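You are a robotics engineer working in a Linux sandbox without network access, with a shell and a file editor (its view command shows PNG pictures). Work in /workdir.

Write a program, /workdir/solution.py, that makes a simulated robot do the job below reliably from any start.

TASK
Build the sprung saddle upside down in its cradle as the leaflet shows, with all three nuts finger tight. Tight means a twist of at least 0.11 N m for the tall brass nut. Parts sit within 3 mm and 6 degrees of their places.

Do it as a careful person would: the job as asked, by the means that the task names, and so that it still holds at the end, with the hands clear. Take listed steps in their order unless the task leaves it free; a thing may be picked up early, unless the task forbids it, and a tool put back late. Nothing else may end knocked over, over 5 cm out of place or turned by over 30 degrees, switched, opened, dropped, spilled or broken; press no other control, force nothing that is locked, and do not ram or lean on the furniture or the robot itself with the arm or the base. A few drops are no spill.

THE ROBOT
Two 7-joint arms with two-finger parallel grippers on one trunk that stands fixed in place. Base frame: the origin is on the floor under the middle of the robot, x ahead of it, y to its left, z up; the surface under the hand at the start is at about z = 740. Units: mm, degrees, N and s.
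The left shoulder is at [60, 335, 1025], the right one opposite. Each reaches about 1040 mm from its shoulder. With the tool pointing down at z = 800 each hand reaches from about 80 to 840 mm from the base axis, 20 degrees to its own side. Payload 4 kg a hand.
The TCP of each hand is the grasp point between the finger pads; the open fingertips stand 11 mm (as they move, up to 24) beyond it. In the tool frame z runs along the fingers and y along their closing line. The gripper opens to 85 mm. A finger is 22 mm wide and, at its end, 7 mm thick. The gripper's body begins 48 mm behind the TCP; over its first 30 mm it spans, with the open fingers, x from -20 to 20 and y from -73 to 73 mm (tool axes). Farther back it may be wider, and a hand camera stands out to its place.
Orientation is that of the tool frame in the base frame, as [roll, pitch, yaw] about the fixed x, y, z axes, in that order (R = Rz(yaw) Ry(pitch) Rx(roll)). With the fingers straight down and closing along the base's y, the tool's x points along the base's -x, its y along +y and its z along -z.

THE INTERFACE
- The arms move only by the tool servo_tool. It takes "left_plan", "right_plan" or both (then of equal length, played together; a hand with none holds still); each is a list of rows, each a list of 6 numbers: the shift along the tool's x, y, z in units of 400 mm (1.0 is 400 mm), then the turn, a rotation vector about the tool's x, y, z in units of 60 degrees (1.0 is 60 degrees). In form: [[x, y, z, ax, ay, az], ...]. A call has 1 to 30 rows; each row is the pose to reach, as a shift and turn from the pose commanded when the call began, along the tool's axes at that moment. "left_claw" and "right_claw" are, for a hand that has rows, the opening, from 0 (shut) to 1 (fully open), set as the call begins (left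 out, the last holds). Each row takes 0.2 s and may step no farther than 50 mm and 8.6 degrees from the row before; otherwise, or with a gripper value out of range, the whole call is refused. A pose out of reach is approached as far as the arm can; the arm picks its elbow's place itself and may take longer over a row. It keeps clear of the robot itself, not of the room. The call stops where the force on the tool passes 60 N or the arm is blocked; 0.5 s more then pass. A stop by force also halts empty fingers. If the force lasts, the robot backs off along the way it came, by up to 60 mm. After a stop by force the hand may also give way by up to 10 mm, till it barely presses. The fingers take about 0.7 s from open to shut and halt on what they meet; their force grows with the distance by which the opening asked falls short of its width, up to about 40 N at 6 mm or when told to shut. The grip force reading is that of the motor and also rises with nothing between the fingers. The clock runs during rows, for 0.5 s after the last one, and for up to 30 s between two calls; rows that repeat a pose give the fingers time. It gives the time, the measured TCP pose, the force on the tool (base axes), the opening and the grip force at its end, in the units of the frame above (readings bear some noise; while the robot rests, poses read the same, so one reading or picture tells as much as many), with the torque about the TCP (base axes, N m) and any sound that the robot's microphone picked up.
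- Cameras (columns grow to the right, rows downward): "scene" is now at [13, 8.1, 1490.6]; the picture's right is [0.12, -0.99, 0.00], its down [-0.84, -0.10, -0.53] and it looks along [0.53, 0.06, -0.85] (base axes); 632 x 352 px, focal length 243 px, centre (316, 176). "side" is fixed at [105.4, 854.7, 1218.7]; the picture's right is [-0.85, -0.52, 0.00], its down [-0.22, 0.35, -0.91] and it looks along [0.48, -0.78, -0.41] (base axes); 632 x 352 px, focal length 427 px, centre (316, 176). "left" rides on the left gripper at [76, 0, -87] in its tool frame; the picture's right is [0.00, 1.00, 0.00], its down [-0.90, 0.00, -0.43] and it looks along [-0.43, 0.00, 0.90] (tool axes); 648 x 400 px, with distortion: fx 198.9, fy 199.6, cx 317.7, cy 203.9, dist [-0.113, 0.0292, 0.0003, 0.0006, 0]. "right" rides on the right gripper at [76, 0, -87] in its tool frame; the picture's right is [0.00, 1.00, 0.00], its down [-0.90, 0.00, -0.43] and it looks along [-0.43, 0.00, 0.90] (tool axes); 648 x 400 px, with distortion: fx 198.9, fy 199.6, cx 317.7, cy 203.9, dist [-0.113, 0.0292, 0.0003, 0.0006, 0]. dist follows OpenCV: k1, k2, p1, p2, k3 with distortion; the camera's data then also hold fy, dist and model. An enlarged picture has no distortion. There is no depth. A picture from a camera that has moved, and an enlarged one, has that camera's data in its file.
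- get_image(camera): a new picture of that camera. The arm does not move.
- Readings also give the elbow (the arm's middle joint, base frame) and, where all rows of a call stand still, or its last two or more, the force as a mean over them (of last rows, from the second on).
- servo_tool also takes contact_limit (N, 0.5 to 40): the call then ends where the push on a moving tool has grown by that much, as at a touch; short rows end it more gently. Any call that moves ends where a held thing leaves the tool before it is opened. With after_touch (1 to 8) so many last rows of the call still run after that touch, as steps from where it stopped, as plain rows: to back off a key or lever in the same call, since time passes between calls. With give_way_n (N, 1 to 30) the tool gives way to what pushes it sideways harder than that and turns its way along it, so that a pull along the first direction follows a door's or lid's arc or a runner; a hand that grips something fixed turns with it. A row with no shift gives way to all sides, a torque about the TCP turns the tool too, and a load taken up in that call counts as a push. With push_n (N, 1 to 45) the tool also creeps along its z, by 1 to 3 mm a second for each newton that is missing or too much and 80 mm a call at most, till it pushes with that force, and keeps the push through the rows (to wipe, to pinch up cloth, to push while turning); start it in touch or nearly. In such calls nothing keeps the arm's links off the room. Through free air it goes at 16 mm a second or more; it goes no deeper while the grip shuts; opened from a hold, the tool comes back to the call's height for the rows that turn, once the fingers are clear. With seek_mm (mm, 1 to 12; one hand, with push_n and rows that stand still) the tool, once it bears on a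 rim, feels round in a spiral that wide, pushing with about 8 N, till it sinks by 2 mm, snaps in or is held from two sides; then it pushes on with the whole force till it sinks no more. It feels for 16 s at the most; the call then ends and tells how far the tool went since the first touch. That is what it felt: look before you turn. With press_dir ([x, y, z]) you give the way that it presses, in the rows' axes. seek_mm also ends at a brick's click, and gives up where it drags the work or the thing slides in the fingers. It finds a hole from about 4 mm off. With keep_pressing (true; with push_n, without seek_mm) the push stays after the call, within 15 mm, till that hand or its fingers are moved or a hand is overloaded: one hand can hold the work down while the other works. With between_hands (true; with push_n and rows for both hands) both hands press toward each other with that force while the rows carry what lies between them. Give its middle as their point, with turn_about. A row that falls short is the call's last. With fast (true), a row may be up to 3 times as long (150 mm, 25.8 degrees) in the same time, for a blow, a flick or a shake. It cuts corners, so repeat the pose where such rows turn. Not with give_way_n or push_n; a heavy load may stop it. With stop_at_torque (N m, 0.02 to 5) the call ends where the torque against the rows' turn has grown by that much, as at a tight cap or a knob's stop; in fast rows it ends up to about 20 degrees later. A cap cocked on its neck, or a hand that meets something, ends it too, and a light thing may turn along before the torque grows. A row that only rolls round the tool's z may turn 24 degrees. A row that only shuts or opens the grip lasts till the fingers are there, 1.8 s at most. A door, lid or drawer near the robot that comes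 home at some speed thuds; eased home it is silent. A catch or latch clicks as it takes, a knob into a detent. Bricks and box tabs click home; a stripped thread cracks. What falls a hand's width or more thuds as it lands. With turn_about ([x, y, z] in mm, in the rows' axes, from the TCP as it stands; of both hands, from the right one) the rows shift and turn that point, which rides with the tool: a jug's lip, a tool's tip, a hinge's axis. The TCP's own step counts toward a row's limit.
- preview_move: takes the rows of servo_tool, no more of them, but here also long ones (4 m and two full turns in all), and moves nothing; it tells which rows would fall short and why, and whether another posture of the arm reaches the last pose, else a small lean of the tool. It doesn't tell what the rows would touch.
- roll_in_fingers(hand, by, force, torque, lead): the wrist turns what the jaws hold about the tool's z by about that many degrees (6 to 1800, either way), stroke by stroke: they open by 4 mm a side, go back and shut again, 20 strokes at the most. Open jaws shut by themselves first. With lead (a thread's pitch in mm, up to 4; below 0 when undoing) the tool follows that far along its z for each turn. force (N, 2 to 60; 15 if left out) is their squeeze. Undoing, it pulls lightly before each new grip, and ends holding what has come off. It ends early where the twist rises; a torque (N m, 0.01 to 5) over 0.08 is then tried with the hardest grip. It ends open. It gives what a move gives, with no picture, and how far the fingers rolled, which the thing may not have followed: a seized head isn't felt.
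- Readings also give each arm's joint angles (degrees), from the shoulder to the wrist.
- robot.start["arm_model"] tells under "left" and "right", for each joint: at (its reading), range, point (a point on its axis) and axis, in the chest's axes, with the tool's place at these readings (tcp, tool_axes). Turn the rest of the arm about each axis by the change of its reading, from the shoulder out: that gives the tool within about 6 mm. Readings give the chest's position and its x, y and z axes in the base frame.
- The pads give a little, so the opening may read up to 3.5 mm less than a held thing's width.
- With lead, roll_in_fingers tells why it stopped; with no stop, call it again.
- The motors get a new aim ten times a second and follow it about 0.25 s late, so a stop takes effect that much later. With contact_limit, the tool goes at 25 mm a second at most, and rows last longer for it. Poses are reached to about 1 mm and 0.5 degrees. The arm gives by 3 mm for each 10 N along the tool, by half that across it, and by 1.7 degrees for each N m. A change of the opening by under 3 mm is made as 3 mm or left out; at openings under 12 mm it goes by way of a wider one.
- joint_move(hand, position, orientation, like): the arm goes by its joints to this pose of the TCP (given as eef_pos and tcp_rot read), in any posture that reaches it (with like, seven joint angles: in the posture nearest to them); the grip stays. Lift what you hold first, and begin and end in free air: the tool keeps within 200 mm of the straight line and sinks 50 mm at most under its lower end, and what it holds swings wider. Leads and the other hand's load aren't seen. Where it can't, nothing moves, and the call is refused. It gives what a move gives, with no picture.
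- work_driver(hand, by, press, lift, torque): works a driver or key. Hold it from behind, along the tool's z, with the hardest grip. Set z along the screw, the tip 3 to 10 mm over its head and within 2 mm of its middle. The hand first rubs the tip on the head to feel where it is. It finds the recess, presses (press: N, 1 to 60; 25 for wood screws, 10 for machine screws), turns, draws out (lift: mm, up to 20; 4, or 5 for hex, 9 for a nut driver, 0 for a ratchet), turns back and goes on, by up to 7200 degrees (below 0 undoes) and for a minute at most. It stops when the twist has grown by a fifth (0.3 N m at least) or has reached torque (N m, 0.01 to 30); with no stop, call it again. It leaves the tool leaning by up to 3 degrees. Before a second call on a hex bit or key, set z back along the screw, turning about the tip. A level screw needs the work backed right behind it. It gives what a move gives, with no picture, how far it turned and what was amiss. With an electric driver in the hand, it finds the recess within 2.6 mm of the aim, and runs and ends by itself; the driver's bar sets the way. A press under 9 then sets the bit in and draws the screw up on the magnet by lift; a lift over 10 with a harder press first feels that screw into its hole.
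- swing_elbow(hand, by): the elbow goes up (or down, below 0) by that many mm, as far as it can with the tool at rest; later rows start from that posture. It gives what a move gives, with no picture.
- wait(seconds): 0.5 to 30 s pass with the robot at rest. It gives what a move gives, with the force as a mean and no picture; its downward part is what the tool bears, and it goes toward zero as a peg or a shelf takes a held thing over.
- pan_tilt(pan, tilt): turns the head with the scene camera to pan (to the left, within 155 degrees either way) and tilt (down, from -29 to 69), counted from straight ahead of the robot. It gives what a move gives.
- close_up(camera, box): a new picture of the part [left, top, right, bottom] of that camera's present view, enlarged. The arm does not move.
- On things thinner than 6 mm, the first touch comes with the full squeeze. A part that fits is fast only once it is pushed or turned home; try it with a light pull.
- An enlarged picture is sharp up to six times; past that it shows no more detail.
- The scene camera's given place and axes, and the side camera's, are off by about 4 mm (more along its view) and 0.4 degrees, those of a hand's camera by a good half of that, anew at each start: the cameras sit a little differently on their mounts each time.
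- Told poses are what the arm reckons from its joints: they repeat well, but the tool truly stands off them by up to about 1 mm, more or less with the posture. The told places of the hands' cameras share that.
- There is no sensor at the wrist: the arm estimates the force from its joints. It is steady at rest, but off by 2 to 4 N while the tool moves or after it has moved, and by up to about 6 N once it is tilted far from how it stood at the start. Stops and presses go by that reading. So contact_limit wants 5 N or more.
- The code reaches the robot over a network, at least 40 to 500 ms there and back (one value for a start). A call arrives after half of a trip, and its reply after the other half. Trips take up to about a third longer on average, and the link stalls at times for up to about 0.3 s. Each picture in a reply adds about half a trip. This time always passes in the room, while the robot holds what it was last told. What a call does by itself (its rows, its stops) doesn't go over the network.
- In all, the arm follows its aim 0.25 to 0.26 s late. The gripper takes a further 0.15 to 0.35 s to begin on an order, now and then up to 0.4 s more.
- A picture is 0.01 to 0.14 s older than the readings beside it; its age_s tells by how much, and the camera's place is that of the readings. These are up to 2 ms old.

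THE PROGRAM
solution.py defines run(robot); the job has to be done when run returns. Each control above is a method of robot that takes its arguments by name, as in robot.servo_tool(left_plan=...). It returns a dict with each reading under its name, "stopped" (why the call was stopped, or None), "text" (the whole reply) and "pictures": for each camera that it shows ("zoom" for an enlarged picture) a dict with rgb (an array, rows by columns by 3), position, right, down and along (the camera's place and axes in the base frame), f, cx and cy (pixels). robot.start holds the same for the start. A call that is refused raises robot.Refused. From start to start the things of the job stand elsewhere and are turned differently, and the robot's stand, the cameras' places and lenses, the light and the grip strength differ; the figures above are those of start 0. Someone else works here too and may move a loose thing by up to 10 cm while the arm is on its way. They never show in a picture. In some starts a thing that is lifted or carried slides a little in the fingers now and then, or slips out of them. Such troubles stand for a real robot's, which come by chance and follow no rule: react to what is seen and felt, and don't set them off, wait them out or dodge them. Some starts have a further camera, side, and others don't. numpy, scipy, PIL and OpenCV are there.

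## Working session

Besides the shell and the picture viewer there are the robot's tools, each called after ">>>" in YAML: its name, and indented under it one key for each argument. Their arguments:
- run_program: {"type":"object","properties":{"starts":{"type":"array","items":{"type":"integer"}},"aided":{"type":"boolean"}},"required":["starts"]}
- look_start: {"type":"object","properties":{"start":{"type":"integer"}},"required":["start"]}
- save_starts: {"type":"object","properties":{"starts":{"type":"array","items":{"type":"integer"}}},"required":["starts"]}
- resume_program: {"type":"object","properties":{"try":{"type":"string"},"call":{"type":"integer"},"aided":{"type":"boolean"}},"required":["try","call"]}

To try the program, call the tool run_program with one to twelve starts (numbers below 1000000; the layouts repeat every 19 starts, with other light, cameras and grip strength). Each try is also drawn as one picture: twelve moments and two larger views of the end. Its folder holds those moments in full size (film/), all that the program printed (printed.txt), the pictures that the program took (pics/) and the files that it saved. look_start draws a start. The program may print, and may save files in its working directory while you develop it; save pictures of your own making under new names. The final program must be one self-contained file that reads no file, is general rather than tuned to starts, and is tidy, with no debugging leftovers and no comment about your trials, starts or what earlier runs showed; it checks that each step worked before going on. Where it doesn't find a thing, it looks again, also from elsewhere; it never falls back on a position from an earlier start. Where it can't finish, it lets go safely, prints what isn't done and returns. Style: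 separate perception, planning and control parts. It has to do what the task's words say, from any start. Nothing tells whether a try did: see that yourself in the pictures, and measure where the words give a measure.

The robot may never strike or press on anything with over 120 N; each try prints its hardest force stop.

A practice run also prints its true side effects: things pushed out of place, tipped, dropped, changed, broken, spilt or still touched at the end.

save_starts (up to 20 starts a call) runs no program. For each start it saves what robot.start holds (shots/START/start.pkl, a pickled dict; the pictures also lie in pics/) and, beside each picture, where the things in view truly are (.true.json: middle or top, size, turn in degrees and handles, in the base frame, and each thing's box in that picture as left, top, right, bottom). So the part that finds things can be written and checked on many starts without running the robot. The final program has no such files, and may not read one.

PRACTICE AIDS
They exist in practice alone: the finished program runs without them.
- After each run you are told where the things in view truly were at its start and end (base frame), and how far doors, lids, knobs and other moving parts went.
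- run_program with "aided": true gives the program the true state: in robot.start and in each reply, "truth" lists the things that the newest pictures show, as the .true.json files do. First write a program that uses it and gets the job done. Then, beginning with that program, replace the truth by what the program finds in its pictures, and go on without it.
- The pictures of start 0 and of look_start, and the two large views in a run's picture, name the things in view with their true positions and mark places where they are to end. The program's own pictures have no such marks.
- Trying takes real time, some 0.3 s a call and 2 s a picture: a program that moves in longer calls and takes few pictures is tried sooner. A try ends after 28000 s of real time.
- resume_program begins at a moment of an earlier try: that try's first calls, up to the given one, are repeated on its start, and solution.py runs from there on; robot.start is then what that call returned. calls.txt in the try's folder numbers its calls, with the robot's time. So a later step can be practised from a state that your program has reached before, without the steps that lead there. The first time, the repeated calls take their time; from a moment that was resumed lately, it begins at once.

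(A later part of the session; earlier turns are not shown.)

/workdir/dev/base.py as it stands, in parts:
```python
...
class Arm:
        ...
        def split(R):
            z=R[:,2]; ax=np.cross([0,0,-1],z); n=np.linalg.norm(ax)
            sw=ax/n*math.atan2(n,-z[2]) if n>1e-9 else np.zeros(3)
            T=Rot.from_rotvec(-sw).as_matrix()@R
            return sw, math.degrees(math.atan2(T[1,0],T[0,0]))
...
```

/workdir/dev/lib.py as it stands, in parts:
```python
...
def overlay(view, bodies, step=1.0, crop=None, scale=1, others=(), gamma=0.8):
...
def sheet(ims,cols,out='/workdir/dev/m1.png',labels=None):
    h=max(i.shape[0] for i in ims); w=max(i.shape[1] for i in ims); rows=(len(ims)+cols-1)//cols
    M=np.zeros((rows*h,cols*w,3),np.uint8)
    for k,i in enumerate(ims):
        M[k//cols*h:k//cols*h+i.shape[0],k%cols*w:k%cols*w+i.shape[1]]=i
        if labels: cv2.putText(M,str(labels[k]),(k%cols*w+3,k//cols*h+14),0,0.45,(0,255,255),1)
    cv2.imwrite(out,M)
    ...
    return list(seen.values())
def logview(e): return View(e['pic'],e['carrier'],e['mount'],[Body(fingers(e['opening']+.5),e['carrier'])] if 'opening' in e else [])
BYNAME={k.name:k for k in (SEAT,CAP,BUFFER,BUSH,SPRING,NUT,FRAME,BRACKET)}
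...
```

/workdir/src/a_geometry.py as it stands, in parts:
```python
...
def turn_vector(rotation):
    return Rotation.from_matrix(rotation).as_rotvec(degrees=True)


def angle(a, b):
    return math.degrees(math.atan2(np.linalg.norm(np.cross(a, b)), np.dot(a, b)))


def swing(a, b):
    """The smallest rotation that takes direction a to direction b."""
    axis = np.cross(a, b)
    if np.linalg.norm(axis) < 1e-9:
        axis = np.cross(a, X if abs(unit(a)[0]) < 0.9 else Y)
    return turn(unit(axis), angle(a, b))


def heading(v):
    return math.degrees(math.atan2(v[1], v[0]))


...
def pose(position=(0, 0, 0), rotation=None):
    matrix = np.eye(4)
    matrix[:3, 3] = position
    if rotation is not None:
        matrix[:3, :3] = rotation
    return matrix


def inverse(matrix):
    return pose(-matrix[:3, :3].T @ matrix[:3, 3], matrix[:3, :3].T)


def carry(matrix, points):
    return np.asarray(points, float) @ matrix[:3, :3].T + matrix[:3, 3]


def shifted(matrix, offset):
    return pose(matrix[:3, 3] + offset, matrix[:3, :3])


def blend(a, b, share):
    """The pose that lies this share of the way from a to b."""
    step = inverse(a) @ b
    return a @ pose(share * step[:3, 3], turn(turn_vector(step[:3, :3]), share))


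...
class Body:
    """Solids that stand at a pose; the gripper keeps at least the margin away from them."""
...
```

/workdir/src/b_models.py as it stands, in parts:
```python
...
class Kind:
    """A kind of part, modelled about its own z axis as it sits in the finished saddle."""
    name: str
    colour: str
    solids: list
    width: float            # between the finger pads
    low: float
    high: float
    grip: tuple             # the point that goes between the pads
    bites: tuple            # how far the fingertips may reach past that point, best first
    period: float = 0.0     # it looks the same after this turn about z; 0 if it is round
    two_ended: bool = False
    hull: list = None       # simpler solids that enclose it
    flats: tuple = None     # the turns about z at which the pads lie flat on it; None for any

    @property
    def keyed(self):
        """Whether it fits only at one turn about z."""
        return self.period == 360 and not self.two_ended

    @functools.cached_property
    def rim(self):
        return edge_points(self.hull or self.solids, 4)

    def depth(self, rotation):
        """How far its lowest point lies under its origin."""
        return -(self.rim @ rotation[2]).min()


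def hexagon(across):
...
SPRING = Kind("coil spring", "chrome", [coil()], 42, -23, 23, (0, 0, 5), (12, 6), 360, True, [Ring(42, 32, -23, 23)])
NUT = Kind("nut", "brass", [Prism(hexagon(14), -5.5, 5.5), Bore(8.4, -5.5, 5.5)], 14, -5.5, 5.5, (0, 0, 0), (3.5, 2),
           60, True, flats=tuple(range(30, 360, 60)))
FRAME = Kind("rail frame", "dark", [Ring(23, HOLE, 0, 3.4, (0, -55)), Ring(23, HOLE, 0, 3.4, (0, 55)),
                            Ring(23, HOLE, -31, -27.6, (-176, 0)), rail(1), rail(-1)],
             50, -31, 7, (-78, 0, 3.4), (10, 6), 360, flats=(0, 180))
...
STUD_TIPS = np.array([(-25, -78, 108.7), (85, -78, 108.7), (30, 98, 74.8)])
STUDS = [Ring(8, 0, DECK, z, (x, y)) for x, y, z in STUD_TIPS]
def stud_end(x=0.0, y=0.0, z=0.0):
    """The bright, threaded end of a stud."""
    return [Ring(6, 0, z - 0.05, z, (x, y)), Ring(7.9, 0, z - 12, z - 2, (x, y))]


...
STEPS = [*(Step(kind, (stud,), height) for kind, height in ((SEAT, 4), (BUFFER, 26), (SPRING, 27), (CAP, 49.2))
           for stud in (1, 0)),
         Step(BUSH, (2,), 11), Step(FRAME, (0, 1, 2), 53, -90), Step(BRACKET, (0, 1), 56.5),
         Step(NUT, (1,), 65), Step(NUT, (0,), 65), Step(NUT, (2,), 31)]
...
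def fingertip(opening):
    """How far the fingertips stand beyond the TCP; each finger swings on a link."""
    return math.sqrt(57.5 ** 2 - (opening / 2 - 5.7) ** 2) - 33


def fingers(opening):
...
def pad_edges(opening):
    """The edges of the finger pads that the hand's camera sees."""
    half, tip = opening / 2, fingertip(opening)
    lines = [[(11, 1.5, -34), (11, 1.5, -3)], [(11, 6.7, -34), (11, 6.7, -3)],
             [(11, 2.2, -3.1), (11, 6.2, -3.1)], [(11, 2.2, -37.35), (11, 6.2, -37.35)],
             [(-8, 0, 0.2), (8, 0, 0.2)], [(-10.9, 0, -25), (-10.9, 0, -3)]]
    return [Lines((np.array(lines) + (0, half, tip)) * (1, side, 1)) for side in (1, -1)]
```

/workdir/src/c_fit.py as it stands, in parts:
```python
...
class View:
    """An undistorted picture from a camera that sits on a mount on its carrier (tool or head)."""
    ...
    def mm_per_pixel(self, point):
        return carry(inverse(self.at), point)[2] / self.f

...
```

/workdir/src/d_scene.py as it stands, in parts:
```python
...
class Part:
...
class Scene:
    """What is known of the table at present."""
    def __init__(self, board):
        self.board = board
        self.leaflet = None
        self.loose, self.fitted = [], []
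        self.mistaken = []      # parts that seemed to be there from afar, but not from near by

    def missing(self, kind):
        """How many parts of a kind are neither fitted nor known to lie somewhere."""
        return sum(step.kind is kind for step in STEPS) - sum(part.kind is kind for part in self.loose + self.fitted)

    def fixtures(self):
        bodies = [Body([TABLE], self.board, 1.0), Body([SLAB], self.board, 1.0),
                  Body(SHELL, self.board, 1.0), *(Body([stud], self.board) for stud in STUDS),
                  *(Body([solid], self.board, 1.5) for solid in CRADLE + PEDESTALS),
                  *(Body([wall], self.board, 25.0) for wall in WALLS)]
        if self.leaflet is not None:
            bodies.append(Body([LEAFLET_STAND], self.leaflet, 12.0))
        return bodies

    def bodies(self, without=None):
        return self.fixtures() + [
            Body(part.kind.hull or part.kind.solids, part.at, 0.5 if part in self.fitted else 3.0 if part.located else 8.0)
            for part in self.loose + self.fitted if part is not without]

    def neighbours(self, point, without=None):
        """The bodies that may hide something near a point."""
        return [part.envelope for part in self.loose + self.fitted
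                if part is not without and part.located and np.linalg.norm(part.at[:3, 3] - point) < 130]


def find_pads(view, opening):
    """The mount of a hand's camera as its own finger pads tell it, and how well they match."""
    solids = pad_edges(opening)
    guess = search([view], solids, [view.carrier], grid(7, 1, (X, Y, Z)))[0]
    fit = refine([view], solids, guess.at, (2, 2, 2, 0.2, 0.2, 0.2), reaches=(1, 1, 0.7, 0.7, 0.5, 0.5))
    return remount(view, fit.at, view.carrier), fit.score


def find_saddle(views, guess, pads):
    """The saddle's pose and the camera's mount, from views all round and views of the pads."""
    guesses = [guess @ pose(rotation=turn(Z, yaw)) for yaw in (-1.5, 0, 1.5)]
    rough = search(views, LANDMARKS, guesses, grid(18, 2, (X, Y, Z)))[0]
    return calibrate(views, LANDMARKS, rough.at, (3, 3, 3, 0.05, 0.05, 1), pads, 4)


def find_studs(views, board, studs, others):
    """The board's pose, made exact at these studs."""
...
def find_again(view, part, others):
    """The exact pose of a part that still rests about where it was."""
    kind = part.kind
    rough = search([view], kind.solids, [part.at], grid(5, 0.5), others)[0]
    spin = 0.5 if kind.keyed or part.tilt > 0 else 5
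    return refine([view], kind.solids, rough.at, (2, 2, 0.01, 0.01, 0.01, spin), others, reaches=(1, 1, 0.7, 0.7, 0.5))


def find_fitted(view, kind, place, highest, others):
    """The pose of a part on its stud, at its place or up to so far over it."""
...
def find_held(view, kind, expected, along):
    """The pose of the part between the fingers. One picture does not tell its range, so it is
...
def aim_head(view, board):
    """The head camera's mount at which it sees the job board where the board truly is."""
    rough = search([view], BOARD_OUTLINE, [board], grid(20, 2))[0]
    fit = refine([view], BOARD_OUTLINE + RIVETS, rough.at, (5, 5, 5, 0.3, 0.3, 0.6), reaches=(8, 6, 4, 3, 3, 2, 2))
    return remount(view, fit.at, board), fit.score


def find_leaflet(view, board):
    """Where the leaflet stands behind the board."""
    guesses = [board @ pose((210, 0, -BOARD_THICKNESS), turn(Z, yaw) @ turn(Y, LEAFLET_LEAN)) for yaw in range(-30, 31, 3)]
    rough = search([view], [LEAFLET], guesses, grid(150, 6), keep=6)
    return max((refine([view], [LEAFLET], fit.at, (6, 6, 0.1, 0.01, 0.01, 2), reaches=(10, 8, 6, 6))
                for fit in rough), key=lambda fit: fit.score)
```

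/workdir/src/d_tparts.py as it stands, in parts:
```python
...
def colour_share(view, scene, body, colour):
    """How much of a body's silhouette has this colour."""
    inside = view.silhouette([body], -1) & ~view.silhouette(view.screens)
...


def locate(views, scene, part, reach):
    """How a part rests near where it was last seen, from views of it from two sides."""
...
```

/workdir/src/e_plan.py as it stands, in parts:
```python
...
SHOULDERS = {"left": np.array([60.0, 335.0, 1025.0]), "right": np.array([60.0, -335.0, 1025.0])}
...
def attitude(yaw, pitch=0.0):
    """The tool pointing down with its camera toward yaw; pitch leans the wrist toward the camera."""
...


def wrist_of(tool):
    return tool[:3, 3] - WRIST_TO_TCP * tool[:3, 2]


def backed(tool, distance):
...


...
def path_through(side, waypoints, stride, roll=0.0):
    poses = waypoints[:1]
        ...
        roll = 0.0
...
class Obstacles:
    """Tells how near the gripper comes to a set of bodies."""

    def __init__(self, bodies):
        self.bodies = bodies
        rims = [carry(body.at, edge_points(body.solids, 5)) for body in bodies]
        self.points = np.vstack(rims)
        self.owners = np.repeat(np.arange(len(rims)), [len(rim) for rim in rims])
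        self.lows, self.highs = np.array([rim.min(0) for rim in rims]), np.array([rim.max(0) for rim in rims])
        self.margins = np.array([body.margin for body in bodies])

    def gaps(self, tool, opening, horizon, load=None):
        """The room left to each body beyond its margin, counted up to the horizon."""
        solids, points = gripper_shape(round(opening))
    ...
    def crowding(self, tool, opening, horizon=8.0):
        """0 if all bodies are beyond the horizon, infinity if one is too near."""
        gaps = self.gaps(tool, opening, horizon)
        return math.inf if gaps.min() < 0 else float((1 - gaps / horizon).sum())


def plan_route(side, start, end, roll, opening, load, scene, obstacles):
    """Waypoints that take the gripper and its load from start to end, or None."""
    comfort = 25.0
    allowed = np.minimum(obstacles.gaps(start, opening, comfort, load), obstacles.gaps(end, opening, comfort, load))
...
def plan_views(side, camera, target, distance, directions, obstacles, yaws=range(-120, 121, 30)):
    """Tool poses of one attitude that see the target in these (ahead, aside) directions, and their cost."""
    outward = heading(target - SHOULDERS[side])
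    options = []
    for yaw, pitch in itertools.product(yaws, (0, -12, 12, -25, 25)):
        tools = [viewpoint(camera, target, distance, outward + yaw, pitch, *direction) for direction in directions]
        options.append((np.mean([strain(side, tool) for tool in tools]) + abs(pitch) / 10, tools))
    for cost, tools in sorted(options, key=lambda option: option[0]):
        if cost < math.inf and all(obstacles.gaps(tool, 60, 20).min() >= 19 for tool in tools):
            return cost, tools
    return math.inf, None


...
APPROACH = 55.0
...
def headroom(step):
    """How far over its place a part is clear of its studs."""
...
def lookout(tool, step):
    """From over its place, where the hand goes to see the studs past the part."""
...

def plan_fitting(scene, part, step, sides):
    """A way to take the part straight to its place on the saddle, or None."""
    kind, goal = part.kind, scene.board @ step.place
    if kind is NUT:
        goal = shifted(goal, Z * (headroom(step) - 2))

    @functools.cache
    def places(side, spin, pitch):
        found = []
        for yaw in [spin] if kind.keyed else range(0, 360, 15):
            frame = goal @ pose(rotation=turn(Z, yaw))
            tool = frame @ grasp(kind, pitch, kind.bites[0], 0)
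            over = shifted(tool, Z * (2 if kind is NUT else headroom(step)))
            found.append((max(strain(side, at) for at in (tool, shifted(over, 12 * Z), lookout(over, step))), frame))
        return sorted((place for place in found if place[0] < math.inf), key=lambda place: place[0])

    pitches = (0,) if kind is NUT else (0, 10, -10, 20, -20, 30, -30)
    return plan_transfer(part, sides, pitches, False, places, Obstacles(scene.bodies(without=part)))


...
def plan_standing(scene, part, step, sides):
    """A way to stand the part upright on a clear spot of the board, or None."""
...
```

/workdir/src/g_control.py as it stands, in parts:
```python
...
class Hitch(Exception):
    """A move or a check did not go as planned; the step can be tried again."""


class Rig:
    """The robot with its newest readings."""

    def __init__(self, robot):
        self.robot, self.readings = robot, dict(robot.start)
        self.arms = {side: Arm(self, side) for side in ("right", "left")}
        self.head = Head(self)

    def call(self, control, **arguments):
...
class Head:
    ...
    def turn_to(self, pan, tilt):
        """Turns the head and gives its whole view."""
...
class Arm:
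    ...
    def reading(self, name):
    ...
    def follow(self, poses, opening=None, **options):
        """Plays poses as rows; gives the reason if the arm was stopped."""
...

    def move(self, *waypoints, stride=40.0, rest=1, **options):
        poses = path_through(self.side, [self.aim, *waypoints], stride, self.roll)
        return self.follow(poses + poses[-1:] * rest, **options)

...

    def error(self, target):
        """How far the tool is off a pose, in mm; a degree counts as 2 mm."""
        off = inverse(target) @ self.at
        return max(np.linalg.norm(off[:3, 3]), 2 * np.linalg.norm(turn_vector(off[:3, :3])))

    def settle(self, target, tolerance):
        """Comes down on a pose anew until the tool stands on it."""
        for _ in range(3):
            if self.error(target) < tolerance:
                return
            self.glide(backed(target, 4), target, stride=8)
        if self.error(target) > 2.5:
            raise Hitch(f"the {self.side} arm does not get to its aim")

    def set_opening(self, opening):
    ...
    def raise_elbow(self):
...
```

View /workdir/dev/m1.png

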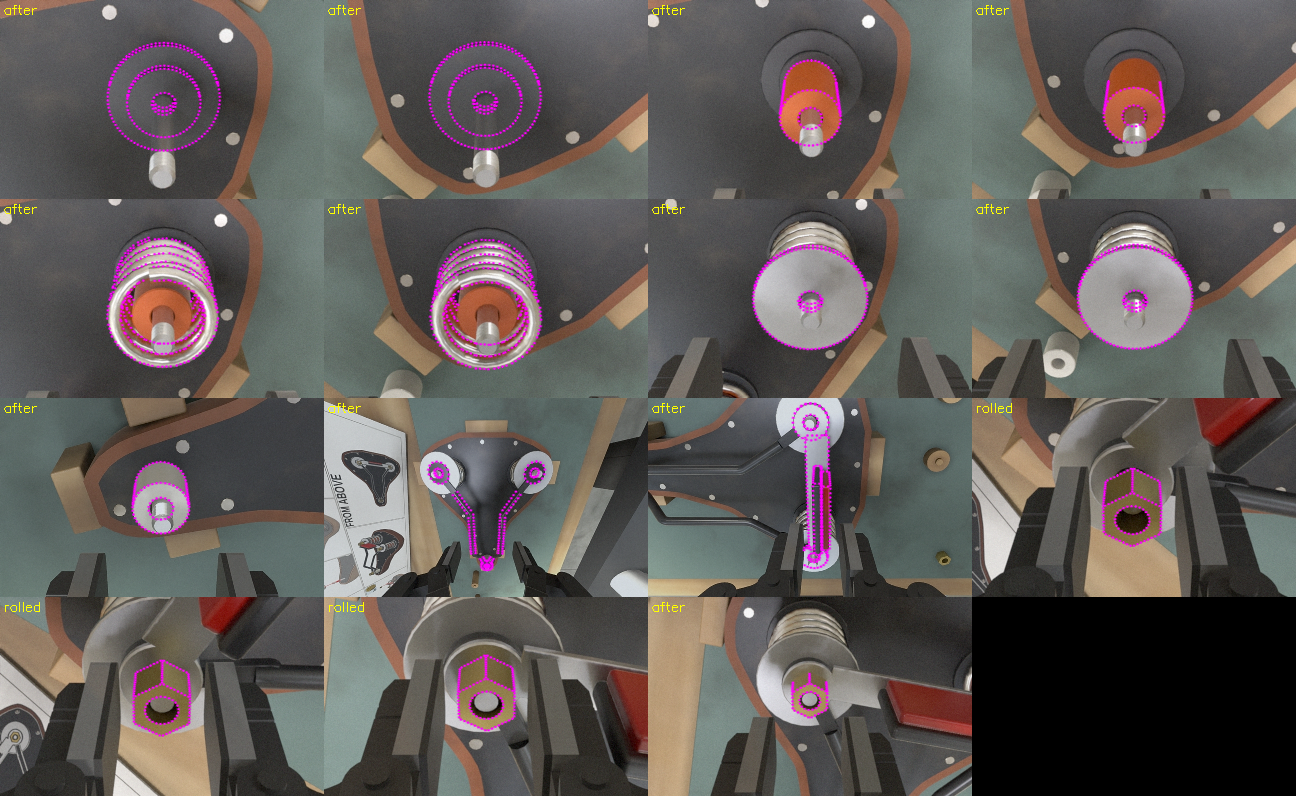

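```bash
cd /workdir/dev; python3 - <<'E'
p='/workdir/src/g_control.py'; s=open(p).read()
a=s.index('    def move(self, *waypoints'); b=s.index('    def error(self, target)')
s=s[:a]+'''    def move(self, target, stride, **options):
        """Moves straight to a pose near by; gives the reason if the arm was stopped."""
        step = inverse(self.aim) @ target
        rows = math.ceil(max(np.linalg.norm(step[:3, 3]) / stride, np.linalg.norm(turn_vector(step[:3, :3])) / 6, 1))
        return self.follow([blend(self.aim, target, min(1, row / rows)) for row in range(1, rows + 2)], **options)

    def arrive(self, stopped):
        """Ends a move through free air, where the readings also correct what is believed of the aim."""
        if stopped:
            raise Hitch(f"the {self.side} arm stopped: {stopped}")
        self.aim = blend(self.aim, self.at, 0.35 if self.error(self.aim) < 1.5 else 1.0)

    def glide(self, target, stride=15.0):
        self.arrive(self.move(target, stride))

    def fly(self, waypoints, stride=40.0, opening=None):
        poses = path_through(self.side, [self.aim, *waypoints], stride, self.roll)
        self.arrive(self.follow(poses + poses[-1:], opening))
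        self.raise_elbow()

    def work(self, control, **arguments):
        """Runs a control in which the arm finds its own way."""
        reply = self.rig.call(control, **arguments)
        self.aim = self.at
        return reply

    def seek(self):
        """Feels round with the held part, pressing down lightly, until it sinks."""
        self.work("servo_tool", **{f"{self.side}_plan": [[0.0] * 6] * 2}, push_n=8, seek_mm=3,
                  press_dir=[*map(float, -self.at[2, :3])])

'''+s[b:]
s=s.replace('''            self.glide(backed(target, 4), target, stride=8)
''','''            self.glide(backed(target, 4))
            self.glide(target)
''')
s=s.replace('''            raise Hitch(f"the {self.side} arm does not get to its aim")''','''            raise Hitch(f"the {self.side} arm does not get to its aim", target)''')
s=s.replace('''    """A move or a check did not go as planned; the step can be tried again."""
''','''    """A move or a check did not go as planned; the step can be tried again, though not at this tool pose."""

    def __init__(self, message, tool=None):
        super().__init__(message)
        self.tool = tool
''')
open(p,'w').write(s)

p='/workdir/src/e_plan.py'; s=open(p).read()
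s=s.replace('''    """Tells how near the gripper comes to a set of bodies."""

    def __init__(self, bodies):
        self.bodies = bodies
''','''    """Tells how near the gripper comes to the bodies of a scene."""

    def __init__(self, scene, without=None):
        self.bodies = bodies = scene.bodies(without)
        self.shunned = scene.shunned
''')
s=s.replace('''        gaps = self.gaps(tool, opening, horizon)
        return math.inf if gaps.min() < 0 else float((1 - gaps / horizon).sum())
''','''        gaps = self.gaps(tool, opening, horizon)
        return math.inf if gaps.min() < 0 or self.shuns(tool) else float((1 - gaps / horizon).sum())

    def shuns(self, tool):
        return any(np.linalg.norm(at[:2, 3] - tool[:2, 3]) < 45 and np.trace(at[:3, :3].T @ tool[:3, :3]) > 2.9
                   for at in self.shunned)
''')
s=s.replace("all(obstacles.gaps(tool, 60, 20).min() >= 19 for tool in tools)","all(obstacles.gaps(tool, 60, 20).min() >= 19 and not obstacles.shuns(tool) for tool in tools)")
s=s.replace("Obstacles(scene.bodies(without=part))","Obstacles(scene, part)")
s=s.replace('''def plan_fitting(scene''','''def raised_clear(tool, opening, load, obstacles):
    """The pose, raised as far as it takes to have room round the gripper and its load."""
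    while obstacles.gaps(tool, opening, 8, load).min() < 4:
        tool = shifted(tool, 4 * Z)
    return tool


def plan_fitting(scene''')
s=s.replace('''def wrist_of(tool):''','''def parking(side):
    """Where a hand waits, out of the way of the other one and of the head's view."""
    place = np.array([170, math.copysign(450, SHOULDERS[side][1]), 1130])
    return pose(place, attitude(heading(place - SHOULDERS[side])))


def wrist_of(tool):''')
open(p,'w').write(s)

p='/workdir/src/d_scene.py'; s=open(p).read()
s=s.replace('''        self.mistaken = []      # parts that seemed to be there from afar, but not from near by
''','''        self.mistaken = []      # parts that seemed to be there from afar, but not from near by
        self.shunned = []       # tool poses that did not work out

    def move_board(self, at):
        for part in self.fitted:
            part.at = at @ inverse(self.board) @ part.at
        self.board = at
''')
s=s.replace("self.leaflet, 12.0","self.leaflet, 18.0")
s=s.replace('''    def neighbours(self''','''    def parts(self, kind):
        return [part for part in self.loose if part.kind is kind]

    def neighbours(self''')
open(p,'w').write(s)

p='/workdir/src/b_models.py'; s=open(p).read()
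s=s.replace('''    @functools.cached_property
    def rim(self):''','''    @property
    def least_score(self):
        """How much of its outline has to show for it to count as seen."""
        return 0.35 if self.colour in ("brass", "orange") else 0.22

    @functools.cached_property
    def rim(self):
''').replace("def rim(self):\n\n","def rim(self):\n")
s=s.replace('''    def depth(self, rotation):''','''    @functools.cached_property
    def middle(self):
        return (self.rim.min(0) + self.rim.max(0)) / 2

    @functools.cached_property
    def radius(self):
        return np.linalg.norm(self.rim - self.middle, axis=1).max()

    def depth(self, rotation):''')
open(p,'w').write(s)
E
cat > /workdir/src/h_job.py <<'E'
# ======================================================================================
# The job: getting about and looking round
# ======================================================================================


class Pilot:
    """Takes the arms from pose to pose without touching anything; one works while the other waits."""

    def __init__(self, rig):
        self.rig, self.scene = rig, None
        self.working = rig.arms["right"]
        self.rest_postures = {}
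        for arm in rig.arms.values():
            home = parking(arm.side)
            arm.fly([shifted(arm.at, Z * max(0, home[2, 3] - arm.at[2, 3])), home])
            self.rest_postures[arm.side] = arm.reading("joint angles").tolist()

    def fees(self):
        """What it costs to choose each arm next."""
        return {side: float(arm is not self.working) for side, arm in self.rig.arms.items()}

    def travel(self, arm, end, opening=None, load=None):
        if arm is not self.working:
            self.park()
            self.working = arm
        route = plan_route(arm.side, arm.at, end, arm.roll, max(arm.opening, opening or 0), load,
                           self.scene, Obstacles(self.scene))
        if route is None:
            raise Hitch(f"the {arm.side} arm has no clear way", end)
        arm.fly(route, 40 if load is None else 22, opening)
        if arm.error(end) > 4:
            arm.settle(end, 4)

    def park(self):
        arm = self.working
        home = parking(arm.side)
        if arm.error(home) < 20:
            return
        try:
            self.travel(arm, home)
        except Hitch:
            arm.move(shifted(arm.aim, Z * max(0, home[2, 3] - 100 - arm.at[2, 3])), 30)
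            arm.work("joint_move", hand=arm.side, position=home[:3, 3].tolist(), like=self.rest_postures[arm.side],
                     orientation=Rotation.from_matrix(home[:3, :3]).as_euler("xyz", degrees=True).tolist())


class Scout:
    """Points the cameras and keeps the scene up to date."""

    LOOKING_OPENING = 50

    def __init__(self, pilot):
        self.pilot, self.rig, self.head = pilot, pilot.rig, pilot.rig.head
        self.scene = pilot.scene = Scene(self.find_board())
        self.scene.leaflet = find_leaflet(self.board_view(), self.scene.board).at
        for side in ("left", "right"):
            self.calibrate(self.rig.arms[side])
        pilot.park()
        self.head.mount, _ = aim_head(self.board_view(), self.scene.board)
        self.scene.leaflet = find_leaflet(self.board_view(), self.scene.board).at

    def find_board(self):
        for pan, tilt in ((0, 55), (20, 50), (-20, 50)):
            fit = find_board(self.head.turn_to(pan, tilt))
            if fit.score > 0.3:
                return fit.at
        raise Hitch("the job board is nowhere to be seen")

    def board_view(self):
        return self.head.look(carry(self.scene.board, (150, 0, 60)), 330)

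    def calibrate(self, arm):
        """Finds how a hand's camera sits, and with that the saddle's exact pose."""
        middle, views = carry(self.scene.board, (30, -20, 55)), []
        for yaws in ((-100, -70), (0, 30, -30), (100, 70), (-45, -130), (45, 130)):
            _, tools = plan_views(arm.side, arm.mount, middle, 250, [(18, 0)], Obstacles(self.scene), yaws)
            if tools:
                self.pilot.travel(arm, tools[0], self.LOOKING_OPENING)
                views.append(arm.look(middle, 140))
            if len(views) >= 3:
                pads = arm.look(carry(arm.at, (5, 0, 5)), 45)
                pads.screens = []
                mount, _ = find_pads(pads, arm.opening)
                for view in views:
                    view.mount = mount
                mount, fit = find_saddle(views, self.scene.board, [(pads, Body(pad_edges(arm.opening), arm.at))])
                if fit.score > 0.45:
                    arm.mount = mount
                    self.scene.move_board(fit.at)
                    return
        raise Hitch(f"the {arm.side} camera does not make out the saddle")

    def hand_views(self, target, distance, directions, radius):
        """Views of a point from the hand that gets there most easily."""
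        obstacles, options = Obstacles(self.scene), []
        for side, fee in self.pilot.fees().items():
            cost, tools = plan_views(side, self.rig.arms[side].mount, target, distance, directions, obstacles)
            options.append((cost + fee, side, tools))
        _, side, tools = min(options, key=lambda option: option[0])
        arm, views = self.rig.arms[side], []
        for tool in tools or ():
            self.pilot.travel(arm, tool, self.LOOKING_OPENING)
            views.append(arm.look(target, radius))
        return views

    def survey(self):
        """Looks over the whole table with the head."""
        self.pilot.park()
        tiles = itertools.product((-80, 170), (-555, -185, 185, 555))
        views = [self.head.look(carry(self.scene.board, (x, y, 10)), 125) for x, y in tiles]
        spot_parts(views, self.scene)

    def inspect(self, part):
        """Looks at a part from near by; one that is not there after all is struck off."""
        kind = part.kind
        views = self.hand_views(part.at[:3, 3], 240, [(25, 22), (5, -22)], 50)
        fit = locate(views, self.scene, part, 16) if views else Fit(part.at, 0.0)
        if fit.score > kind.least_score:
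            part.at, part.located = fit.at, True
        else:
            self.scene.loose.remove(part)
            self.scene.mistaken.append(part)

    def search(self, kind, near):
        """Looks until a part of this kind is found: with the head, then with the hands outward from a point."""
        def found():
            for part in self.scene.parts(kind):
                if not part.located:
                    self.inspect(part)
            return bool(self.scene.parts(kind))

        for _ in range(2):
            self.survey()
            if found():
                return True
        spots = [carry(self.scene.board, (x, y, 20)) for x in (-90, 70, 230) for y in range(-560, 561, 160)]
        for spot in sorted(spots, key=lambda spot: np.linalg.norm(spot - near)):
            views = self.hand_views(spot, 300, [(12, 0)], 125)
            if views:
                spot_parts(views, self.scene)
                if found():
                    return True
        return False

    def is_fitted(self, step):
        """Whether a part sits at the place of this step."""
        kind, place = step.kind, self.scene.board @ step.place
        middle = carry(place, kind.middle)
        others = [Body(STUDS, self.scene.board), *self.scene.neighbours(middle)]
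        for aside in (32, -32):
            for view in self.hand_views(middle, 170 + kind.radius, [(12, aside)], kind.radius + 15):
                fit = find_fitted(view, kind, place, 12, others)
                if fit.score > kind.least_score and abs(fit.at[2, 3] - place[2, 3]) < 2.5:
                    return True
        return False


# ======================================================================================
# The job: handling the parts
# ======================================================================================


class Hold:
    """A part between the fingers of an arm."""

    def __init__(self, arm, part):
        self.arm, self.kind, self.pick = arm, part.kind, arm.at
        self.opening = arm.opening
        self.at = inverse(arm.at) @ part.at
        self.at[1, 3] -= carry(self.at, self.kind.grip)[1]
        self.seen = self.look(self.at, np.cross(Z, arm.at[:3, 1]))
        if not self.kind.keyed:
            self.at = pose(self.seen[:3, 3], self.at[:3, :3] if part.tilt < 2 else self.seen[:3, :3])

    @property
    def load(self):
        return carry(self.at, self.kind.rim[::3])

    @property
    def kept(self):
        return abs(self.arm.opening - self.opening) < 4 and self.arm.reading("grip_force") > 10

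    def look(self, expected, along):
        """The part's pose in the tool frame, as the hand's camera sees it."""
        kind, at = self.kind, self.arm.at @ expected
        view = self.arm.look(carry(at, (-40, 0, 0) if kind is FRAME else (0, 0, 0)), min(kind.radius + 6, 100))
        fit = find_held(view, kind, at, along)
        if fit.score < 0.7 * kind.least_score:
            raise Hitch(f"the {kind.name} is not between the fingers as it should be")
        return inverse(self.arm.at) @ fit.at

    def check(self):
        """Takes note if the part has slid in the fingers."""
        if not self.kept:
            raise Hitch(f"the {self.kind.name} has left the fingers")
        seen = self.look(self.seen, -Z)
        slide = seen @ inverse(self.seen)
        if np.abs(carry(slide, self.load) - self.load).max() > 1:
            self.at, self.seen = slide @ self.at, seen


class Fitter:
    """Takes parts up, and stands them on the board or fits them on their studs."""

    def __init__(self, pilot):
        self.pilot, self.rig, self.scene = pilot, pilot.rig, pilot.scene
        self.hold = None

    def take(self, part, plan):
        arm, kind = self.rig.arms[plan.side], part.kind
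        self.pilot.travel(arm, backed(plan.pick, APPROACH), plan.opening)
        view = arm.look(carry(part.at, kind.middle), kind.radius + 8)
        fit = find_again(view, part, self.scene.neighbours(part.at[:3, 3], without=part))
        if fit.score < kind.least_score:
            raise Hitch(f"the {kind.name} is no longer where it was")
        if kind.flats or part.tilt > 2:
            pick = fit.at @ inverse(part.at) @ plan.pick
        else:
            pick = shifted(plan.pick, fit.at[:3, 3] - part.at[:3, 3])
        part.at = fit.at
        arm.glide(backed(pick, 22))
        arm.settle(backed(pick, 22), 0.9)
        if arm.move(pick, 5, contact_limit=10) and arm.error(pick) > 2:
            raise Hitch(f"the fingers met something on their way to the {kind.name}", pick)
        arm.set_opening(0)
        if not -4 < arm.opening - kind.width < 3:
            raise Hitch(f"the fingers did not close on the {kind.name}", pick)
        self.hold = Hold(arm, part)
        self.scene.loose.remove(part)
        arm.glide(shifted(arm.aim, 30 * Z), 8)
        return self.hold

    def let_go(self, rise):
        arm, kind = self.hold.arm, self.hold.kind
        self.hold = None
        arm.set_opening(kind.width + 10)
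        arm.glide(backed(arm.aim, 25))
        arm.glide(shifted(arm.aim, rise * Z))

    def stand(self, part, plan):
        """Moves a part to a clear spot of the board."""
        goal = plan.put @ inverse(plan.pick) @ part.at
        hold = self.take(part, plan)
        self.pilot.travel(hold.arm, shifted(plan.put, 30 * Z), load=hold.load)
        hold.check()
        lowest = carry(plan.put, hold.load)[:, 2].min()
        put = shifted(plan.put, Z * max(0, self.scene.board[2, 3] - lowest))
        hold.arm.move(put, 5, contact_limit=8)
        self.let_go(30)
        self.scene.loose.append(Part(part.kind, pose(goal[:3, 3])))

    def bring_over(self, hold, step, put):
        """Brings the held part just over its studs; gives the tool's pose with the part in its place."""
        arm, scene = hold.arm, self.scene
        obstacles = Obstacles(scene)
        post = raised_clear(lookout(put, step), hold.opening, hold.load, obstacles)
        self.pilot.travel(arm, post, load=hold.load)
        hold.check()
        tips = carry(scene.board, STUD_TIPS[list(step.studs[:2])])
        others = [Body(hold.kind.hull or hold.kind.solids, arm.at @ hold.at), *scene.neighbours(tips.mean(0))]
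        fit = find_studs([arm.look(tip - 5 * Z, 20) for tip in tips], scene.board, step.studs[:2], others)
        if fit.score < 0.3:
            raise Hitch("the studs are not where they were", post)
        scene.move_board(fit.at)
        goal = scene.board @ step.place
        if not hold.kind.keyed:
            now = (arm.at @ hold.at)[:3, :3]
            goal = pose(goal[:3, 3], swing(now[:, 2] * np.sign(now[2, 2]), Z) @ now)
        put = goal @ inverse(hold.at)
        over = shifted(put, Z * (headroom(step) + 3))
        arm.glide(shifted(over, Z * max(6, post[2, 3] - over[2, 3])))
        arm.glide(over)
        arm.settle(over, 0.7)
        return put

    def lower(self, hold, end, press, stride):
        """Slides the held part down its stud; where it catches, it is felt into the hole."""
        arm = hold.arm
        for _ in range(4):
            arm.move(shifted(end, -press * Z), stride, contact_limit=10)
            if not hold.kept:
                raise Hitch(f"the {hold.kind.name} has left the fingers")
            if arm.at[2, 3] < end[2, 3] + 1.7:
                return
            arm.seek()
            end = shifted(end, (arm.at[:3, 3] - end[:3, 3]) * (1, 1, 0))
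        raise Hitch(f"the {hold.kind.name} does not go down its stud")

    def fit(self, part, step, plan):
        hold = self.take(part, plan)
        rise = 2 if step.kind is NUT else headroom(step)
        put = self.bring_over(hold, step, shifted(plan.put, Z * (rise - plan.drop)))
        if step.kind is NUT:
            self.lower(hold, shifted(put, Z * (headroom(step) - 3)), 1, 1)
            self.hold = None
            self.screw(hold.arm, step)
        else:
            self.lower(hold, shifted(put, Z * plan.drop), 0 if plan.drop else 2, 4)
            self.let_go(headroom(step))

    def screw(self, arm, step):
        """Runs the nut that sits on a stud's tip down, and tightens it."""
        place = self.scene.board @ step.place
        others = self.scene.neighbours(place[:3, 3])
        lowest = place[2, 3] - 0.5 + fingertip(NUT.width)
        arm.work("roll_in_fingers", hand=arm.side, by=720, lead=THREAD_PITCH)
        tight = 0
        for _ in range(8):
            fit = find_fitted(arm.look(place[:3, 3] + 3 * Z, 22), NUT, place, 11, others)
            left = fit.at[2, 3] - place[2, 3]
            if fit.score < NUT.least_score:
                raise Hitch("the nut is not on its stud")
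            if tight == 2:
                break
            turns = np.clip(left / THREAD_PITCH + 1, 1, 5)
            arm.glide(pose((*place[:2, 3], lowest + turns * THREAD_PITCH), swing(arm.at[:3, 2], -Z) @ arm.at[:3, :3]))
            reply = arm.work("roll_in_fingers", hand=arm.side, by=360 * turns, lead=THREAD_PITCH, torque=TIGHTENING_TORQUE)
            tight = tight + 1 if reply["stopped"] else 0
        arm.glide(shifted(arm.aim, 45 * Z))
        if tight < 2 or left > 2:
            raise Hitch("the nut does not get tight on its seat")

    def back_off(self):
        """Frees the working hand; a part that it still holds goes back to where it was taken."""
        arm, hold = self.pilot.working, self.hold
        if hold and hold.kept:
            arm.glide(shifted(arm.at, Z * np.clip(self.scene.board[2, 3] + 130 - carry(arm.at, hold.load)[:, 2].min(), 0, 90)))
            self.pilot.travel(arm, shifted(hold.pick, 30 * Z), load=hold.load)
            arm.move(hold.pick, 5, contact_limit=8)
            self.let_go(30)
        else:
            self.hold = None
            arm.set_opening(max(arm.opening + 8, hold.opening + 8 if hold else 0))
            arm.move(backed(arm.aim, 40), 15)


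# ======================================================================================
# The job: step by step through the leaflet
# ======================================================================================

THREAD_PITCH, TIGHTENING_TORQUE = 1.25, 0.2


class Builder:
    """Works through the steps, and takes stock anew whenever one goes wrong."""

    MOST_TRIES = 14

    def __init__(self, pilot, todo):
        self.pilot, self.todo = pilot, todo
        self.scout = Scout(pilot)
        self.scene, self.fitter = pilot.scene, Fitter(pilot)
        self.last_seen = self.scene.board[:3, 3]

    def build(self):
        tries = collections.Counter()
        while self.todo and tries[self.todo[0]] < self.MOST_TRIES:
            step = self.todo[0]
            tries[step] += 1
            try:
                self.advance(step)
            except Hitch as hitch:
                print(f"{step}: {hitch}")
                self.recover(step, hitch)

    def advance(self, step):
        """Fits the step's part, or first does what is needed to get at it."""
        scene, fees = self.scene, self.pilot.fees
        if not scene.parts(step.kind) and not self.scout.search(step.kind, self.last_seen):
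            raise Stuck(f"no {step.kind.name} is to be found")
        part = min(scene.parts(step.kind), key=lambda part: (not part.located, part.tilt))
        for other in list(scene.loose):
            if not other.located and np.linalg.norm(other.at[:3, 3] - part.at[:3, 3]) < 80:
                self.scout.inspect(other)
        if part not in scene.loose:
            return
        plan = plan_fitting(scene, part, step, fees()) if part.tilt < 3 else None
        if plan:
            self.fitter.fit(part, step, plan)
            if not self.scout.is_fitted(step):
                raise Hitch(f"the {step.kind.name} is not seen in its place")
            self.tick_off(step)
            return
        plan = plan_standing(scene, part, step, fees())
        if not plan:
            raise Hitch(f"the fingers cannot get at the {step.kind.name}")
        self.fitter.stand(part, plan)

    def tick_off(self, step):
        self.todo.remove(step)
        self.scene.fitted.append(Part(step.kind, self.scene.board @ step.place, located=True))
        self.scene.shunned.clear()

    def recover(self, step, hitch):
        scene = self.scene
        self.last_seen = self.pilot.working.at[:3, 3]
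        if hitch.tool is not None:
            scene.shunned.append(hitch.tool)
        self.fitter.back_off()
        if scene.missing(step.kind) and step.kind is not NUT:
            for other in [other for other in self.todo if other.kind is step.kind]:
                if self.scout.is_fitted(other):
                    self.tick_off(other)
        scene.loose.clear()
        scene.mistaken.clear()
        self.scout.survey()


def run(robot):
    todo, pilot = list(STEPS), None
    try:
        pilot = Pilot(Rig(robot))
        Builder(pilot, todo).build()
    except (Hitch, Stuck) as trouble:
        print(f"Giving up: {trouble}")
    if pilot and pilot.scene:
        pilot.park()
    print("Not done: " + "; ".join(map(str, todo)) if todo else "The saddle is built and its three nuts are tight.")
E
python3 - <<'E'
p='/workdir/src/g_control.py'; s=open(p).read()
s=s.replace('''class Rig:''','''class Stuck(Exception):
    """Trying again would not help."""


class Rig:''')
open(p,'w').write(s)
p='/workdir/src/a_geometry.py'; s=open(p).read()
s="import collections\n"+s
open(p,'w').write(s)
E
cat > /workdir/dev/trace.py <<'E'
# ---- dev only: tracing
import pickle,traceback,sys,time as _time
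np.set_printoptions(precision=2,suppress=True,linewidth=200)
LOG=[]; RIG=[]
def now(): return '%6.1f'%RIG[0].readings['time'] if RIG else ''
def sh(T): return np.r_[T[:3,3],turn_vector(T[:3,:3])]
def keep(tag,v,**kw):
    LOG.append(dict(tag=tag,t=now(),pic=dict(rgb=cv2.imencode('.jpg',v.rgb,[1,97,cv2.IMWRITE_JPEG_SAMPLING_FACTOR,cv2.IMWRITE_JPEG_SAMPLING_FACTOR_444])[1],f=v.f,cx=v.centre[0]+.5,cy=v.centre[1]+.5),carrier=v.carrier,mount=v.mount,**({'opening':v.opening} if hasattr(v,'opening') else {}),**kw))
    return len(LOG)-1
def truth_of(kind,p):
    T=[t for t in RIG[0].readings.get('truth',[]) if kind.name.split()[-1] in t['name'] and (kind is not SPRING or 'coil' in t['name'])]
    if not T: return ''
    t=min(T,key=lambda t:np.linalg.norm(np.array(t['centre'])-p)); return f"| true {np.array(t['centre'])-p} tilt {t['tilt']}"
def after(owner,name):
    def deco(fn):
        old=owner[name] if isinstance(owner,dict) else getattr(owner,name)
        def new(*a,**k):
            r=old(*a,**k); fn(r,*a,**k); return r
        owner.__setitem__(name,new) if isinstance(owner,dict) else setattr(owner,name,new)
    return deco
def before(owner,name):
    def deco(fn):
        old=getattr(owner,name)
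        def new(*a,**k):
            fn(*a,**k); return old(*a,**k)
        setattr(owner,name,new)
    return deco
G=globals(); SC=[]
def rel(p): return (np.array(p)-SC[0].board[:3,3]).round(0)
def snap(s): return dict(board=s.board,leaflet=s.leaflet,loose=[(p.kind.name,p.at,p.located) for p in s.loose],fitted=[(p.kind.name,p.at) for p in s.fitted])
@after(Rig,'__init__')
def _(r,self,robot): RIG.append(self)
@after(Scene,'__init__')
def _(r,self,board): SC[:]=[self]
@after(Arm,'look')
def _(v,self,*a): v.opening=self.opening
@after(Rig,'call')
def _(r,self,control,**k):
    if r.get('stopped') or control in('roll_in_fingers','joint_move','swing_elbow') or 'seek_mm' in k:
        side=k.get('hand') or ('left' if 'left_plan' in k else 'right')
        print(now(),'   *',control,{a:b for a,b in k.items() if 'plan' not in a and 'press' not in a},'->',r.get('stopped'),rel(r[side+'_eef_pos']) if SC else '','z',r[side+'_eef_pos'][2],'F',r[side+'_ft_force'],'w',r[side+'_grip_width'],[l for l in r['text'].split('\n') if not l.startswith(('left','right','chest','head','time','truth'))][:4] if control!='servo_tool' or 'seek_mm' in k else '')
for _n in ('find_board','find_leaflet'):
    after(G,_n)(lambda f,v,*a,_n=_n: print(now(),_n,'%.2f'%f.score,sh(f.at),'#',keep(_n,v,at=f.at)))
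@after(G,'find_pads')
def _(r,v,o): print(now(),'pads %.2f'%r[1],'#',keep('pads',v))
@after(G,'find_saddle')
def _(r,V,*a): print(now(),'saddle %.2f'%r[1].score,sh(r[1].at),'#',[keep('saddle',v,at=r[1].at) for v in V])
@after(G,'aim_head')
def _(r,v,b): print(now(),'aim_head %.2f'%r[1],sh(r[0]))
_spot=spot_parts
def spot_parts(V,s):
    n=len(s.loose); st=snap(s); _spot(V,s)
    print(now(),'spot',' '.join(f'{p.kind.name.split()[-1]}{rel(p.at[:3,3])}' for p in s.loose[n:]),'#',[keep('spot',v,scene=st) for v in V][0])
@after(G,'locate')
def _(f,V,s,part,reach): print(now(),'  locate',part.kind.name,'%.2f'%f.score,rel(f.at[:3,3]),'moved',f.at[:3,3]-part.at[:3,3],'tilt %.0f'%angle(f.at[:3,2],Z),'colour',[round(float(colour_share(v,s,Body(part.kind.hull or part.kind.solids,f.at),part.kind.colour)),2) for v in V],truth_of(part.kind,f.at[:3,3]),'#',[keep('locate',v,kind=part.kind.name,at=f.at,guess=part.at,scene=snap(s)) for v in V][0])
@after(G,'find_again')
def _(f,v,part,o): print(now(),'  again %.2f'%f.score,f.at[:3,3]-part.at[:3,3],truth_of(part.kind,f.at[:3,3]),'#',keep('again',v,kind=part.kind.name,at=f.at,guess=part.at))
@after(G,'find_held')
def _(f,v,kind,e,along): print(now(),'  held %.2f'%f.score,(f.at[:3,3]-e[:3,3])@v.carrier[:3,:3],turn_vector(f.at[:3,:3]@e[:3,:3].T)@v.carrier[:3,:3],'w',v.opening,truth_of(kind,f.at[:3,3]),'#',keep('held',v,kind=kind.name,at=f.at,guess=e))
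@after(G,'find_studs')
def _(f,V,b,studs,o): print(now(),'  studs %.2f'%f.score,sh(inverse(b)@f.at)[[0,1,5]],'#',[keep('stud',v,studs=studs,at=f.at) for v in V][0])
@after(G,'find_fitted')
def _(f,v,kind,place,h,o): print(now(),'  fitted',kind.name,'%.2f'%f.score,f.at[:3,3]-place[:3,3],truth_of(kind,place[:3,3]),'#',keep('fitted',v,kind=kind.name,at=f.at,guess=place,scene=snap(SC[0])))
for _n in ('plan_fitting','plan_standing'):
    after(G,_n)(lambda p,s,part,step,fees,_n=_n: print(now(),'--',_n,step,rel(part.at[:3,3]),p and f'{p.side} cost {p.cost:.1f} lean {angle(p.pick[:3,2],-Z):.0f}/{angle(p.put[:3,2],-Z):.0f} drop {p.drop} to {rel(p.put[:3,3])}'))
@after(Fitter,'lower')
def _(r,self,hold,end,*a): print(now(),'  lowered',hold.arm.at[:3,3]-end[:3,3],hold.arm.reading('ft_force'))
@before(Builder,'recover')
def _(self,step,h): print(now(),'HITCH',step,h,rel(self.pilot.working.at[:3,3]),'w',self.pilot.working.opening)
_run=run
def run(robot):
    t=_time.time()
    try: _run(robot)
    except Exception: traceback.print_exc(file=sys.stdout)
    print(now(),'END real %.0f'%(_time.time()-t))
    pickle.dump(LOG,open('log.pkl','wb'))
E
cd /workdir/dev; python3 - <<'E'
s=open('lib.py').read()
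s=s.replace("def logview(e): return View(e['pic'],","def unjpg(p): return dict(p,rgb=cv2.imdecode(p['rgb'],1)) if p['rgb'].ndim<3 else p\ndef logview(e): return View(unjpg(e['pic']),")
s+='''
def load(run):
    return pickle.load(open(glob.glob(f'/workdir/runs/{run}*/log.pkl')[0],'rb'))
def unsnap(d):
    s=Scene(d['board']); s.leaflet=d['leaflet']; s.loose=[Part(BYNAME[k],at,l) for k,at,l in d['loose']]; s.fitted=[Part(BYNAME[k],at,True) for k,at in d['fitted']]; return s
def pics(run,idx,cols=3,scale=.66,marks=True,out='/workdir/dev/m1.png'):
    L=load(run); ims=[]
    for i in idx:
        e=L[i]; v=logview(e); b=[Body(BYNAME[e['kind']].solids,e['at'])] if 'kind' in e else [Body([s for k in e['studs'] for s in stud_end(*STUD_TIPS[k])],e['at'])] if 'studs' in e else []
        ims.append(overlay(v,b if marks else [],step=7*v.mm_per_pixel(b[0].at[:3,3])/scale if b else 1,scale=scale))
    sheet(ims,cols,out,labels=[f"{i} {L[i]['tag']} {L[i]['t']}" for i in idx])
'''
open('lib.py','w').write(s)
E
cat > pics.py <<'E'
exec(open('/workdir/dev/lib.py').read())
a=sys.argv[1:]; marks='-n' not in a; a=[x for x in a if x!='-n']; idx=[int(x) for x in a[1:]]
pics(a[0],idx,cols=2 if len(idx)<=4 else 3 if len(idx)<=9 else 4,scale=1 if len(idx)<=4 else .66 if len(idx)<=9 else .5,marks=marks)
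E
python3 build.py trace.py; wc -l ../solution.py
```

```text
2018 ../solution.py
```

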